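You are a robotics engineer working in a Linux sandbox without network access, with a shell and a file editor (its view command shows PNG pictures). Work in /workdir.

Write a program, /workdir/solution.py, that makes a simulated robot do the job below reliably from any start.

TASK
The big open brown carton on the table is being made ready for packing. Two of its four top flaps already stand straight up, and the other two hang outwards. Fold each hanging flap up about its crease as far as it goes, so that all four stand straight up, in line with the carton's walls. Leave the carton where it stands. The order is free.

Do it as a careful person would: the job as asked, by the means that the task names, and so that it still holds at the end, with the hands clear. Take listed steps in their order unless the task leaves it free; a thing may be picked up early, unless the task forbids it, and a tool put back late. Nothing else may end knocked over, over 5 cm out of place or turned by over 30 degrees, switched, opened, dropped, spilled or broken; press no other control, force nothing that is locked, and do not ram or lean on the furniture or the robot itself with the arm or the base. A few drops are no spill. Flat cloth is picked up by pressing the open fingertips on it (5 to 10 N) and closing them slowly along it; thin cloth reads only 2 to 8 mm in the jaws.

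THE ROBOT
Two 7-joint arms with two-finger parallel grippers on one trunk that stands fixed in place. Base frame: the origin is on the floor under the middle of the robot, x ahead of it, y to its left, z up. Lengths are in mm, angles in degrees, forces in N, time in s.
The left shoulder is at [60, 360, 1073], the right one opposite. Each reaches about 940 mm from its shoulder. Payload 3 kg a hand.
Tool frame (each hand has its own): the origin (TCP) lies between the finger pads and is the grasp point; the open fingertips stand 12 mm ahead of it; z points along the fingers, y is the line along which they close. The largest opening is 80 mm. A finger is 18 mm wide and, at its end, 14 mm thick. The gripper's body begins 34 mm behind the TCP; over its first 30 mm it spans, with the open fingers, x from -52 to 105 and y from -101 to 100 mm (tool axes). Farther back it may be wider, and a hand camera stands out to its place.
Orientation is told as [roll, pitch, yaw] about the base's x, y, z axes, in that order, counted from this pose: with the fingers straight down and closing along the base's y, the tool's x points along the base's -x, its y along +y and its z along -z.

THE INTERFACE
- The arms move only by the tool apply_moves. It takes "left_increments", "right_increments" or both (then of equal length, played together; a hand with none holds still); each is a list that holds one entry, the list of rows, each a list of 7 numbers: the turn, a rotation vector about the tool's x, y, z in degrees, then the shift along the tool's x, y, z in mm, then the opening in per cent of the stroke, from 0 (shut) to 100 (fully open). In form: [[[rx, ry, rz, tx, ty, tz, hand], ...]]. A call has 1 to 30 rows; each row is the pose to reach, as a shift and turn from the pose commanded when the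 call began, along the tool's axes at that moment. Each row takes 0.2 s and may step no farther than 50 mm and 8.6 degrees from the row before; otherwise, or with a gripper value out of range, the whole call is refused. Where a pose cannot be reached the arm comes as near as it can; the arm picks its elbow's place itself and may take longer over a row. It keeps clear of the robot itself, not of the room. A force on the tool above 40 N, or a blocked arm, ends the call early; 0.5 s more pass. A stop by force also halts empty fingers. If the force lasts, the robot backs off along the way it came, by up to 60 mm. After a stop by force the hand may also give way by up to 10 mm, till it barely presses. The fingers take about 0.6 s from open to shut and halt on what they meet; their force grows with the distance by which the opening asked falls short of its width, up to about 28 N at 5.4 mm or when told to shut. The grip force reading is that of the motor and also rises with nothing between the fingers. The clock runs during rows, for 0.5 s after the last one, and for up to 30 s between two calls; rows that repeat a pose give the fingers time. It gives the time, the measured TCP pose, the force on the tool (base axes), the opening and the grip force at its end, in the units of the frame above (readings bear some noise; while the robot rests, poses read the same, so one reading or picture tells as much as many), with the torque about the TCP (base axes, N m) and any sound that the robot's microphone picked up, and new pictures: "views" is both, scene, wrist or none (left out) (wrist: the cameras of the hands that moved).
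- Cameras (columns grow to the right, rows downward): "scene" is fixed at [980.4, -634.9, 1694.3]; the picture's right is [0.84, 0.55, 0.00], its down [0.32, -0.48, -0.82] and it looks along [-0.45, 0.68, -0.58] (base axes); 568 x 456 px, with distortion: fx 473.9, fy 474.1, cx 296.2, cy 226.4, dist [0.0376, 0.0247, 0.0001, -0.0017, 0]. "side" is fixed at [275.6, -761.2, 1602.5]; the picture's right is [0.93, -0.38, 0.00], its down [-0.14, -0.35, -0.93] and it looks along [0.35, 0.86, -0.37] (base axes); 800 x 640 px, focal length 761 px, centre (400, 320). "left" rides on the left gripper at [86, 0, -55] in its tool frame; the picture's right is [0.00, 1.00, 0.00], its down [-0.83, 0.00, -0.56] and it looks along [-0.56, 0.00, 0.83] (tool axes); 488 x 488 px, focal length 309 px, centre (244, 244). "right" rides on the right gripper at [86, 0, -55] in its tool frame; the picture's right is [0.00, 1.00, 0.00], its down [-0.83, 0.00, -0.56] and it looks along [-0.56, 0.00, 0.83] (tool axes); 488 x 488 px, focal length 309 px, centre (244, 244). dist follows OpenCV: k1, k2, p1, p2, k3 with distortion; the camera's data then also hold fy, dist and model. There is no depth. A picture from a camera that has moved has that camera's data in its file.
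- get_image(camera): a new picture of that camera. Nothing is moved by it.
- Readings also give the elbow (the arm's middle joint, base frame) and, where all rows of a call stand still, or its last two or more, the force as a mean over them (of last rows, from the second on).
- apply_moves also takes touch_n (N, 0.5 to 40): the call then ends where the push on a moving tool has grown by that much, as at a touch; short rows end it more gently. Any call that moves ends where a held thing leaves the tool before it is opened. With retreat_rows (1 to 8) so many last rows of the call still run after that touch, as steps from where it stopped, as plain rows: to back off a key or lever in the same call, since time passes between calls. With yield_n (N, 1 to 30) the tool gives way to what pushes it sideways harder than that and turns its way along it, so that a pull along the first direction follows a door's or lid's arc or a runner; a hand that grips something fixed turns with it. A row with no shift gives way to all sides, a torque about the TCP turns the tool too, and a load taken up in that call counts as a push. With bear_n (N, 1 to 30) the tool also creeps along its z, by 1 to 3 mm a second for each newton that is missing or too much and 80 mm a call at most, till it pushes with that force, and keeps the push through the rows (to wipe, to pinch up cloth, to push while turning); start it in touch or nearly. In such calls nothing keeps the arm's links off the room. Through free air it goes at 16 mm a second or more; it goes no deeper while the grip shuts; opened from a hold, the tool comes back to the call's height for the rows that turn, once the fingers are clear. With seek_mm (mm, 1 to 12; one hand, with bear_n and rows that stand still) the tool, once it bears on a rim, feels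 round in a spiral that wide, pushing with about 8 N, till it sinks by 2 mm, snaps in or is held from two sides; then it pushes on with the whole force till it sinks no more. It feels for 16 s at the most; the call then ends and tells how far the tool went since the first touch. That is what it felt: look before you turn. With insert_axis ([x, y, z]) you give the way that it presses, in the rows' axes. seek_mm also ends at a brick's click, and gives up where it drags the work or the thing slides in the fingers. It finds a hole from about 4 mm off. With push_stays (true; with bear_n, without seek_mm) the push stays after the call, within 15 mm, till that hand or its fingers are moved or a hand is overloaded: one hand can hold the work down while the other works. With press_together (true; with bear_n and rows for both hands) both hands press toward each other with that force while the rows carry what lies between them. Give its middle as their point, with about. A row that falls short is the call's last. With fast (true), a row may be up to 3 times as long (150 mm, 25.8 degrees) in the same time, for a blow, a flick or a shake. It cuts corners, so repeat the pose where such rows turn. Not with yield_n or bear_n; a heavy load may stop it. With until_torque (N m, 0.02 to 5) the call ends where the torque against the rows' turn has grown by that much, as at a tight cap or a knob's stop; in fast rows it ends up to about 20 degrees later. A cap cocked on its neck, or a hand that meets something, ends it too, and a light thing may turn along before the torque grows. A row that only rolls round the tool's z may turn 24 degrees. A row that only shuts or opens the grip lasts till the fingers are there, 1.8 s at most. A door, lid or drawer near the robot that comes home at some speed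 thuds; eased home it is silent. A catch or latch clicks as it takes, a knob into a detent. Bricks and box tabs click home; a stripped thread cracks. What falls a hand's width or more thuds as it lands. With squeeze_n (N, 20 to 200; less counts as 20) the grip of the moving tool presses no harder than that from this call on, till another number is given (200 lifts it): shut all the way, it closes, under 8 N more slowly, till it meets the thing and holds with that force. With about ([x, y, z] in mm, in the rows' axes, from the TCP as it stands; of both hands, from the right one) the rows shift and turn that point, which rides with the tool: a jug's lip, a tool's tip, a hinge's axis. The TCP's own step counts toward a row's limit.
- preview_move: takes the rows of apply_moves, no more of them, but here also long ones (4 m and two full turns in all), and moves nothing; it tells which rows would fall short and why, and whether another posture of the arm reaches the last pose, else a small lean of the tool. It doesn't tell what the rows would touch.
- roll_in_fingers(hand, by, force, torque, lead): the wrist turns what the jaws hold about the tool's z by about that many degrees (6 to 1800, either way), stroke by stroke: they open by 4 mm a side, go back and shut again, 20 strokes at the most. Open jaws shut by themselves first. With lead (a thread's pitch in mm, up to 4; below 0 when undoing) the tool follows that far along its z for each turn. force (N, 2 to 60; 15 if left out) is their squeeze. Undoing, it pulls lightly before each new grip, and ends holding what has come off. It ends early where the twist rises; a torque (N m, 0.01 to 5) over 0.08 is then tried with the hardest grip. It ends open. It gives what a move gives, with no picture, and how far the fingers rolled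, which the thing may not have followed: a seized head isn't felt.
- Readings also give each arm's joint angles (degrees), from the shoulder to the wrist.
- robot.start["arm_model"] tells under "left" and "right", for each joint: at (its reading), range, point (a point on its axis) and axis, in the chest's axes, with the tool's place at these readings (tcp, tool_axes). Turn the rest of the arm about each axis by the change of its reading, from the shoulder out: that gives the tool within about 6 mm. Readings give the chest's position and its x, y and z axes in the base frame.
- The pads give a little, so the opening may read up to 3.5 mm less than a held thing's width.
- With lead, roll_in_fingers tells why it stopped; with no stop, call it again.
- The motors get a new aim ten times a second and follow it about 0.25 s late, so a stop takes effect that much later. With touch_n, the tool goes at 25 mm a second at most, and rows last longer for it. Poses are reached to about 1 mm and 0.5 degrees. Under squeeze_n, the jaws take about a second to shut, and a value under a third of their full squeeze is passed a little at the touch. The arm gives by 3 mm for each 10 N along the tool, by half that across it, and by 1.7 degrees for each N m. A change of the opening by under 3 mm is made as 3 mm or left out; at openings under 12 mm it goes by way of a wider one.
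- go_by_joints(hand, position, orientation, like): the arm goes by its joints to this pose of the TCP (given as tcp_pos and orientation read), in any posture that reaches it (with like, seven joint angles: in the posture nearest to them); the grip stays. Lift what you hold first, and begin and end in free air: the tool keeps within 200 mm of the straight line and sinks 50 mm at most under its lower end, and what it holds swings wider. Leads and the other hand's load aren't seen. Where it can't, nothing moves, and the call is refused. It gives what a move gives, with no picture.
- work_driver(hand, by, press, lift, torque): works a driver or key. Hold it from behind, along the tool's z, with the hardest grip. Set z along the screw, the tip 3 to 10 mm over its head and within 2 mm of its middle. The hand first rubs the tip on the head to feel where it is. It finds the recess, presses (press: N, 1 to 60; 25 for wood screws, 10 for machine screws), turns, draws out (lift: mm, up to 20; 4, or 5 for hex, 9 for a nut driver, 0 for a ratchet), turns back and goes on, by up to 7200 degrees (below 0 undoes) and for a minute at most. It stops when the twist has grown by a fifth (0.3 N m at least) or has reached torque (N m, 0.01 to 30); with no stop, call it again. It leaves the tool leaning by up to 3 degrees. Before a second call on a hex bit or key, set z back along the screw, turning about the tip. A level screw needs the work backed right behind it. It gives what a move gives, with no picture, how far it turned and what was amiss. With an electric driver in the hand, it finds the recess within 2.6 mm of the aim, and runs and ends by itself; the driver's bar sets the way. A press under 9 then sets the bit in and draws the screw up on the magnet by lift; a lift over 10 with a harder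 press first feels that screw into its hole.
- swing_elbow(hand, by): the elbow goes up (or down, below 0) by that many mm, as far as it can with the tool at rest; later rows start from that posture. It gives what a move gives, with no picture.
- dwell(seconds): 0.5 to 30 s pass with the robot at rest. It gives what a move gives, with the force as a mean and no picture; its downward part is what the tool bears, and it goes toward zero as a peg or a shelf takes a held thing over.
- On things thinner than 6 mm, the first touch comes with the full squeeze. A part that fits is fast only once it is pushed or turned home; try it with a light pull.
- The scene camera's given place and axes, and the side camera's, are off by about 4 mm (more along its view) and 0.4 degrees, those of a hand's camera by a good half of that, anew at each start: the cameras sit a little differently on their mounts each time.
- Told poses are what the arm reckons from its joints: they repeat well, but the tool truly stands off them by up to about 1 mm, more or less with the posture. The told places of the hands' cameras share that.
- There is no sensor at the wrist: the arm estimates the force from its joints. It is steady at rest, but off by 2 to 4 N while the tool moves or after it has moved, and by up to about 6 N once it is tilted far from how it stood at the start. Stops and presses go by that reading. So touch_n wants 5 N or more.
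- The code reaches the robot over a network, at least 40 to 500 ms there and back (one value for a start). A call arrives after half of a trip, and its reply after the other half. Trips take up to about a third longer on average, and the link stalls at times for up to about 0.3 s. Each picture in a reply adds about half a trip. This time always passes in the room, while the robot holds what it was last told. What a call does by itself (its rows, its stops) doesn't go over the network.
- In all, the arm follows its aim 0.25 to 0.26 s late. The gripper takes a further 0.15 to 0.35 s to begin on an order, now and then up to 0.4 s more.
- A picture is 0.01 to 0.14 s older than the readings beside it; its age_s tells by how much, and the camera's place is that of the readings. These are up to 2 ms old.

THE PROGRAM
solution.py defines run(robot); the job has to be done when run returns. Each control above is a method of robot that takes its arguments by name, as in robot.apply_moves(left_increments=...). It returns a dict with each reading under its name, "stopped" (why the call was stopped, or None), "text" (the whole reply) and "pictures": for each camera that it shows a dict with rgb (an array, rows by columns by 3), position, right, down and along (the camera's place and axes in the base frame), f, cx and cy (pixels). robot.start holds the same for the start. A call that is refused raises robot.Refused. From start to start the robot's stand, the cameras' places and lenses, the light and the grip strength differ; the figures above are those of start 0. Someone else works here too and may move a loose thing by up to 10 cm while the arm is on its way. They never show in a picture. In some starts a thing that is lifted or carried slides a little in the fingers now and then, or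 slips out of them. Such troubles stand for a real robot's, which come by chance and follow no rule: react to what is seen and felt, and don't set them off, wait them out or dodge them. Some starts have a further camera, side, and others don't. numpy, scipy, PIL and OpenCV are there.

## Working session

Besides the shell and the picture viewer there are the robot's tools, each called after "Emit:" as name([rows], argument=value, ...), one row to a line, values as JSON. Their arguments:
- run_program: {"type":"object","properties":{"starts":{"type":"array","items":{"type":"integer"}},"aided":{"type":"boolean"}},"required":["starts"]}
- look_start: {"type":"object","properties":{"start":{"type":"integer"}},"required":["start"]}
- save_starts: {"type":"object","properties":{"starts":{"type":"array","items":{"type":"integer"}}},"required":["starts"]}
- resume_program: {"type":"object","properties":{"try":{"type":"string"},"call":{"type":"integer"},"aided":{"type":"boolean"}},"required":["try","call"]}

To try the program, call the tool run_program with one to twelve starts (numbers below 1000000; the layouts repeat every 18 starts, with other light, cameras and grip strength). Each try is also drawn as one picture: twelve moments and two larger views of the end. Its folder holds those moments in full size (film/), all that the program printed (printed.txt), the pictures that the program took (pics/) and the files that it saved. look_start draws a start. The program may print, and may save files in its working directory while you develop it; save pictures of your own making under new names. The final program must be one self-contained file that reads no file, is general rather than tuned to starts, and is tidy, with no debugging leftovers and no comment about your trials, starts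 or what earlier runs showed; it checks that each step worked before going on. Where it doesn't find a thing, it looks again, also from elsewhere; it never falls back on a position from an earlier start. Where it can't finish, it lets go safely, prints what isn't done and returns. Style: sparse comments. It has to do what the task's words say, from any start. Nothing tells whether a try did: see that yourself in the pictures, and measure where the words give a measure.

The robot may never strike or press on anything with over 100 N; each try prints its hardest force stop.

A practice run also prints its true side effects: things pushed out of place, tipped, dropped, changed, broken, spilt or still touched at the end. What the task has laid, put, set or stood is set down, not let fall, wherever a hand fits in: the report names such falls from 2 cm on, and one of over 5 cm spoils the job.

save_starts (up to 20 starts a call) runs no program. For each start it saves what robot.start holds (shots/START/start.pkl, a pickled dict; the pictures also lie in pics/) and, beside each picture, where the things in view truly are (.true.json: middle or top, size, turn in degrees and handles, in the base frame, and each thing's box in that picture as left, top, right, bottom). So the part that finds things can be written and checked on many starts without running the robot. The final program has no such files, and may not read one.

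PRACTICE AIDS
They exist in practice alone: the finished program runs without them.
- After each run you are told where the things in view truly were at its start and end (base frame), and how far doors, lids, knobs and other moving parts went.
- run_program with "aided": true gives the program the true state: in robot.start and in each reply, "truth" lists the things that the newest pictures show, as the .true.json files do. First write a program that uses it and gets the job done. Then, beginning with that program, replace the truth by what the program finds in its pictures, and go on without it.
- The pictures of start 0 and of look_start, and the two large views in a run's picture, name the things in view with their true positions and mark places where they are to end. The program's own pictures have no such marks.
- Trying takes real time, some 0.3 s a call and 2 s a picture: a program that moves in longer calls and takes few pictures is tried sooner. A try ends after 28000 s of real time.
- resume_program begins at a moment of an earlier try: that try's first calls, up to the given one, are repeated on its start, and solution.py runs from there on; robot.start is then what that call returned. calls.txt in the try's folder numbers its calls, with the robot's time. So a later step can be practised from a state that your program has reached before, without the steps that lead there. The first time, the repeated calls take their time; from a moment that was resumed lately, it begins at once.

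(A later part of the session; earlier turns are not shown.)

View /workdir/runs/014_start254190/film.png

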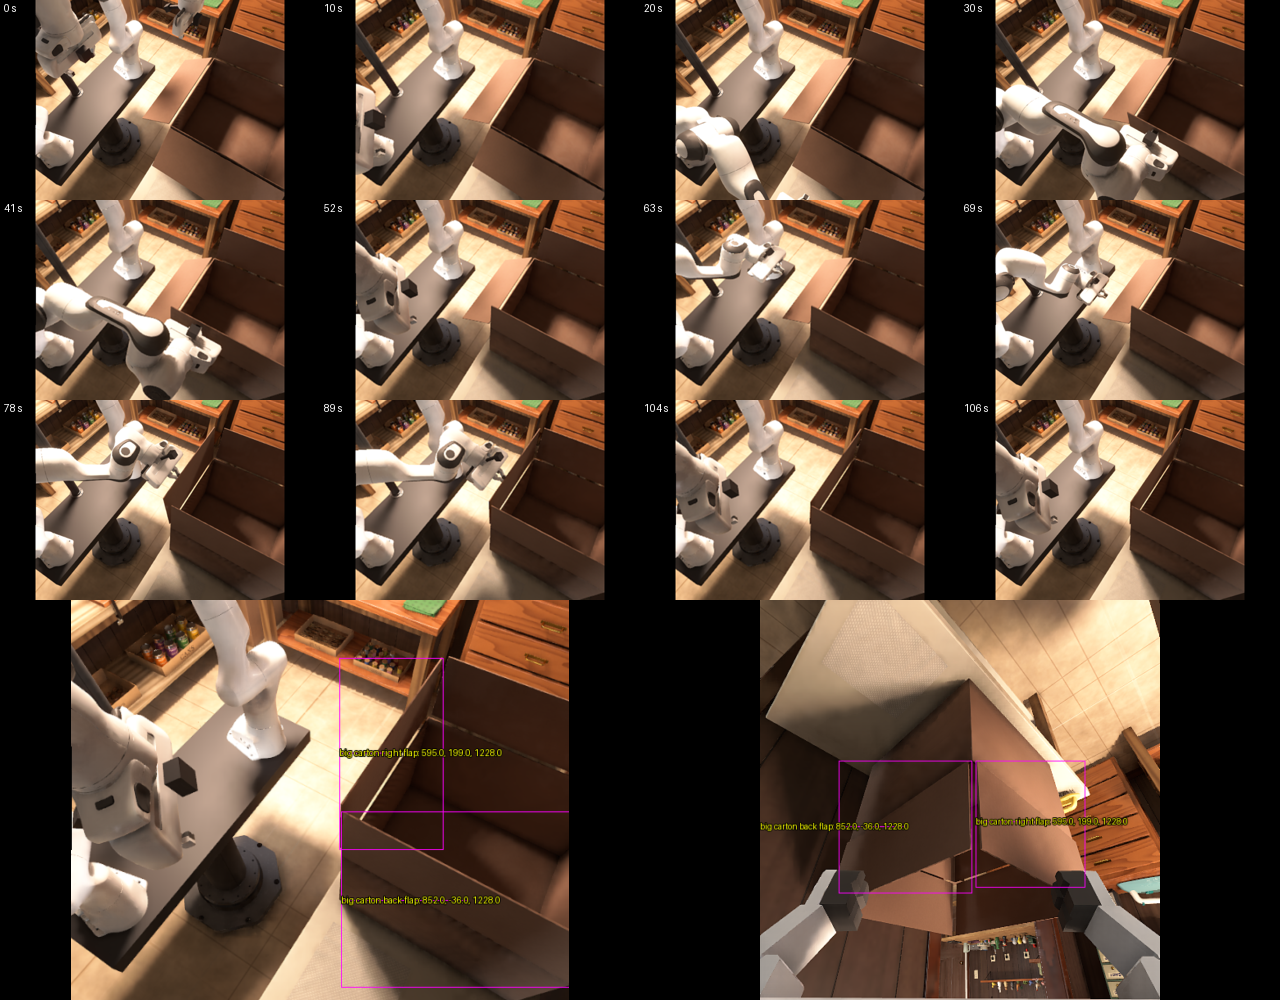

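Emit:
run_program(starts=[18001,36004,54006,72010,90011,180013,360015,540016,720017,900001,810004,630007])

```text
start 18001: the program ran to its end; ended at 114 s after 71 calls; force stops 0; side effects: none; picture: runs/015_start18001/film.png
truly, at the start (base frame, mm): big carton right flap middle [513.0, 200.0, 1076.0], turned to 125.3 degrees (shut 0.0, open 172.0); big carton back flap middle [850.0, -117.0, 1076.0], turned to 125.3 degrees (shut 0.0, open 172.0)
truly, at the end (base frame, mm): big carton right flap middle [594.0, 202.0, 1228.0], turned to -0.0 degrees (shut 0.0, open 172.0); big carton back flap middle [850.0, -35.0, 1228.0], turned to -0.0 degrees (shut 0.0, open 172.0)
truly, parts that move: big carton right flap turns from 0 (shut) to 172 (open) degrees: 125.3 at the start, -0 to 125.9 on the way, -0 at the end; big carton back flap turns from 0 (shut) to 172 (open) degrees: 125.3 at the start, -0 to 125.3 on the way, -0 at the end; big carton front flap turns from 0 (shut) to 172 (open) degrees: -0 at the start, -0 to -0 on the way, -0 at the end
All four flaps stand upright.

start 36004: the program ran to its end; ended at 101 s after 71 calls; force stops 0; side effects: none; picture: runs/015_start36004/film.png
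truly, at the start (base frame, mm): big carton right flap middle [513.0, 200.0, 1076.0], turned to 125.3 degrees (shut 0.0, open 172.0); big carton back flap middle [850.0, -117.0, 1076.0], turned to 125.3 degrees (shut 0.0, open 172.0)
truly, at the end (base frame, mm): big carton right flap middle [595.0, 200.0, 1228.0], turned to -0.0 degrees (shut 0.0, open 172.0); big carton back flap middle [851.0, -36.0, 1228.0], turned to -0.0 degrees (shut 0.0, open 172.0)
truly, parts that move: big carton right flap turns from 0 (shut) to 172 (open) degrees: 125.3 at the start, -0 to 125.8 on the way, -0 at the end; big carton back flap turns from 0 (shut) to 172 (open) degrees: 125.3 at the start, -0 to 125.3 on the way, -0 at the end; big carton front flap turns from 0 (shut) to 172 (open) degrees: -0 at the start, -0 to -0 on the way, -0 at the end
All four flaps stand upright.

start 54006: the program ran to its end; ended at 139 s after 72 calls; force stops 0; side effects: none; picture: runs/015_start54006/film.png
truly, at the start (base frame, mm): big carton right flap middle [513.0, 100.0, 1076.0], turned to 125.3 degrees (shut 0.0, open 172.0); big carton back flap middle [850.0, -217.0, 1076.0], turned to 125.3 degrees (shut 0.0, open 172.0)
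truly, at the end (base frame, mm): big carton right flap middle [594.0, 103.0, 1228.0], turned to -0.0 degrees (shut 0.0, open 172.0); big carton back flap middle [848.0, -134.0, 1228.0], turned to -0.0 degrees (shut 0.0, open 172.0)
truly, parts that move: big carton right flap turns from 0 (shut) to 172 (open) degrees: 125.3 at the start, -0 to 125.9 on the way, -0 at the end; big carton back flap turns from 0 (shut) to 172 (open) degrees: 125.3 at the start, -0 to 125.3 on the way, -0 at the end; big carton front flap turns from 0 (shut) to 172 (open) degrees: -0 at the start, -0 to -0 on the way, -0 at the end
All four flaps stand upright.

start 72010: the program ran to its end; ended at 109 s after 70 calls; force stops 0; side effects: none; picture: runs/015_start72010/film.png
truly, at the start (base frame, mm): big carton right flap middle [513.0, 200.0, 1076.0], turned to 125.3 degrees (shut 0.0, open 172.0); big carton back flap middle [850.0, -117.0, 1076.0], turned to 125.3 degrees (shut 0.0, open 172.0)
truly, at the end (base frame, mm): big carton right flap middle [595.0, 200.0, 1228.0], turned to -0.0 degrees (shut 0.0, open 172.0); big carton back flap middle [852.0, -36.0, 1228.0], turned to -0.0 degrees (shut 0.0, open 172.0)
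truly, parts that move: big carton right flap turns from 0 (shut) to 172 (open) degrees: 125.3 at the start, -0 to 125.9 on the way, -0 at the end; big carton back flap turns from 0 (shut) to 172 (open) degrees: 125.3 at the start, -0 to 125.3 on the way, -0 at the end; big carton front flap turns from 0 (shut) to 172 (open) degrees: -0 at the start, -0 to -0 on the way, -0 at the end
All four flaps stand upright.

start 90011: the program ran to its end; ended at 119 s after 72 calls; force stops 0; side effects: none; picture: runs/015_start90011/film.png
truly, at the start (base frame, mm): big carton right flap middle [513.0, 150.0, 1076.0], turned to 125.3 degrees (shut 0.0, open 172.0); big carton back flap middle [850.0, -167.0, 1076.0], turned to 125.3 degrees (shut 0.0, open 172.0)
truly, at the end (base frame, mm): big carton right flap middle [596.0, 150.0, 1228.0], turned to -0.0 degrees (shut 0.0, open 172.0); big carton back flap middle [852.0, -86.0, 1228.0], turned to -0.0 degrees (shut 0.0, open 172.0)
truly, parts that move: big carton right flap turns from 0 (shut) to 172 (open) degrees: 125.3 at the start, -0 to 126 on the way, -0 at the end; big carton back flap turns from 0 (shut) to 172 (open) degrees: 125.3 at the start, -0 to 125.3 on the way, -0 at the end; big carton front flap turns from 0 (shut) to 172 (open) degrees: -0 at the start, -0 to -0 on the way, -0 at the end
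All four flaps stand upright.

start 180013: the program ran to its end; ended at 106 s after 71 calls; force stops 0; side effects: none; picture: runs/015_start180013/film.png
truly, at the start (base frame, mm): big carton right flap middle [513.0, 150.0, 1076.0], turned to 125.3 degrees (shut 0.0, open 172.0); big carton back flap middle [850.0, -167.0, 1076.0], turned to 125.3 degrees (shut 0.0, open 172.0)
truly, at the end (base frame, mm): big carton right flap middle [595.0, 151.0, 1228.0], turned to -0.0 degrees (shut 0.0, open 172.0); big carton back flap middle [851.0, -86.0, 1228.0], turned to -0.0 degrees (shut 0.0, open 172.0)
truly, parts that move: big carton right flap turns from 0 (shut) to 172 (open) degrees: 125.3 at the start, 0 to 125.9 on the way, -0 at the end; big carton back flap turns from 0 (shut) to 172 (open) degrees: 125.3 at the start, -0 to 125.3 on the way, -0 at the end; big carton front flap turns from 0 (shut) to 172 (open) degrees: -0 at the start, -0 to -0 on the way, -0 at the end
All four flaps stand upright.

start 360015: the program ran to its end; ended at 99 s after 72 calls; force stops 0; side effects: none; picture: runs/015_start360015/film.png
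truly, at the start (base frame, mm): big carton right flap middle [513.0, 150.0, 1076.0], turned to 125.3 degrees (shut 0.0, open 172.0); big carton back flap middle [850.0, -167.0, 1076.0], turned to 125.3 degrees (shut 0.0, open 172.0)
truly, at the end (base frame, mm): big carton right flap middle [595.0, 149.0, 1228.0], turned to -0.0 degrees (shut 0.0, open 172.0); big carton back flap middle [851.0, -86.0, 1228.0], turned to -0.0 degrees (shut 0.0, open 172.0)
truly, parts that move: big carton right flap turns from 0 (shut) to 172 (open) degrees: 125.3 at the start, -0 to 125.9 on the way, -0 at the end; big carton back flap turns from 0 (shut) to 172 (open) degrees: 125.3 at the start, -0 to 125.3 on the way, -0 at the end; big carton front flap turns from 0 (shut) to 172 (open) degrees: -0 at the start, -0 to -0 on the way, -0 at the end
All four flaps stand upright.

start 540016: the program ran to its end; ended at 115 s after 73 calls; force stops 0; side effects: none; picture: runs/015_start540016/film.png
truly, at the start (base frame, mm): big carton right flap middle [513.0, 150.0, 1076.0], turned to 125.3 degrees (shut 0.0, open 172.0); big carton back flap middle [850.0, -167.0, 1076.0], turned to 125.3 degrees (shut 0.0, open 172.0)
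truly, at the end (base frame, mm): big carton right flap middle [596.0, 149.0, 1228.0], turned to -0.0 degrees (shut 0.0, open 172.0); big carton back flap middle [852.0, -87.0, 1228.0], turned to -0.0 degrees (shut 0.0, open 172.0)
truly, parts that move: big carton right flap turns from 0 (shut) to 172 (open) degrees: 125.3 at the start, -0 to 125.9 on the way, -0 at the end; big carton back flap turns from 0 (shut) to 172 (open) degrees: 125.3 at the start, -0 to 125.3 on the way, -0 at the end; big carton front flap turns from 0 (shut) to 172 (open) degrees: -0 at the start, -0 to -0 on the way, -0 at the end
All four flaps stand upright.

start 720017: the program ran to its end; ended at 100 s after 69 calls; force stops 0; side effects: none; picture: runs/015_start720017/film.png
truly, at the start (base frame, mm): big carton right flap middle [513.0, 150.0, 1076.0], turned to 125.3 degrees (shut 0.0, open 172.0); big carton back flap middle [850.0, -167.0, 1076.0], turned to 125.3 degrees (shut 0.0, open 172.0)
truly, at the end (base frame, mm): big carton right flap middle [596.0, 150.0, 1228.0], turned to -0.0 degrees (shut 0.0, open 172.0); big carton back flap middle [852.0, -86.0, 1228.0], turned to -0.0 degrees (shut 0.0, open 172.0)
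truly, parts that move: big carton right flap turns from 0 (shut) to 172 (open) degrees: 125.3 at the start, -0 to 125.8 on the way, -0 at the end; big carton back flap turns from 0 (shut) to 172 (open) degrees: 125.3 at the start, -0 to 125.3 on the way, -0 at the end; big carton front flap turns from 0 (shut) to 172 (open) degrees: -0 at the start, -0 to -0 on the way, -0 at the end
All four flaps stand upright.

start 900001: the program ran to its end; ended at 113 s after 73 calls; force stops 0; side effects: none; picture: runs/015_start900001/film.png
truly, at the start (base frame, mm): big carton right flap middle [513.0, 200.0, 1076.0], turned to 125.3 degrees (shut 0.0, open 172.0); big carton back flap middle [850.0, -117.0, 1076.0], turned to 125.3 degrees (shut 0.0, open 172.0)
truly, at the end (base frame, mm): big carton right flap middle [595.0, 200.0, 1228.0], turned to -0.0 degrees (shut 0.0, open 172.0); big carton back flap middle [851.0, -36.0, 1228.0], turned to -0.0 degrees (shut 0.0, open 172.0)
truly, parts that move: big carton right flap turns from 0 (shut) to 172 (open) degrees: 125.3 at the start, -0 to 126 on the way, -0 at the end; big carton back flap turns from 0 (shut) to 172 (open) degrees: 125.3 at the start, 0 to 125.3 on the way, -0 at the end; big carton front flap turns from 0 (shut) to 172 (open) degrees: -0 at the start, -0 to -0 on the way, -0 at the end
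All four flaps stand upright.

start 810004: the program ran to its end; ended at 107 s after 73 calls; force stops 0; side effects: none; picture: runs/015_start810004/film.png
truly, at the start (base frame, mm): big carton right flap middle [513.0, 200.0, 1076.0], turned to 125.3 degrees (shut 0.0, open 172.0); big carton back flap middle [850.0, -117.0, 1076.0], turned to 125.3 degrees (shut 0.0, open 172.0)
truly, at the end (base frame, mm): big carton right flap middle [595.0, 201.0, 1228.0], turned to -0.0 degrees (shut 0.0, open 172.0); big carton back flap middle [851.0, -35.0, 1228.0], turned to -0.0 degrees (shut 0.0, open 172.0)
truly, parts that move: big carton right flap turns from 0 (shut) to 172 (open) degrees: 125.3 at the start, -0 to 125.9 on the way, -0 at the end; big carton back flap turns from 0 (shut) to 172 (open) degrees: 125.3 at the start, -0 to 125.3 on the way, -0 at the end; big carton front flap turns from 0 (shut) to 172 (open) degrees: -0 at the start, -0 to -0 on the way, -0 at the end
All four flaps stand upright.

start 630007: the program ran to its end; ended at 127 s after 72 calls; force stops 0; side effects: none; picture: runs/015_start630007/film.png
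truly, at the start (base frame, mm): big carton right flap middle [513.0, 200.0, 1076.0], turned to 125.3 degrees (shut 0.0, open 172.0); big carton back flap middle [850.0, -117.0, 1076.0], turned to 125.3 degrees (shut 0.0, open 172.0)
truly, at the end (base frame, mm): big carton right flap middle [595.0, 200.0, 1228.0], turned to -0.0 degrees (shut 0.0, open 172.0); big carton back flap middle [851.0, -36.0, 1228.0], turned to -0.0 degrees (shut 0.0, open 172.0)
truly, parts that move: big carton right flap turns from 0 (shut) to 172 (open) degrees: 125.3 at the start, -0 to 126.1 on the way, -0 at the end; big carton back flap turns from 0 (shut) to 172 (open) degrees: 125.3 at the start, -0 to 125.3 on the way, -0 at the end; big carton front flap turns from 0 (shut) to 172 (open) degrees: -0 at the start, -0 to -0 on the way, -0 at the end
All four flaps stand upright.
```

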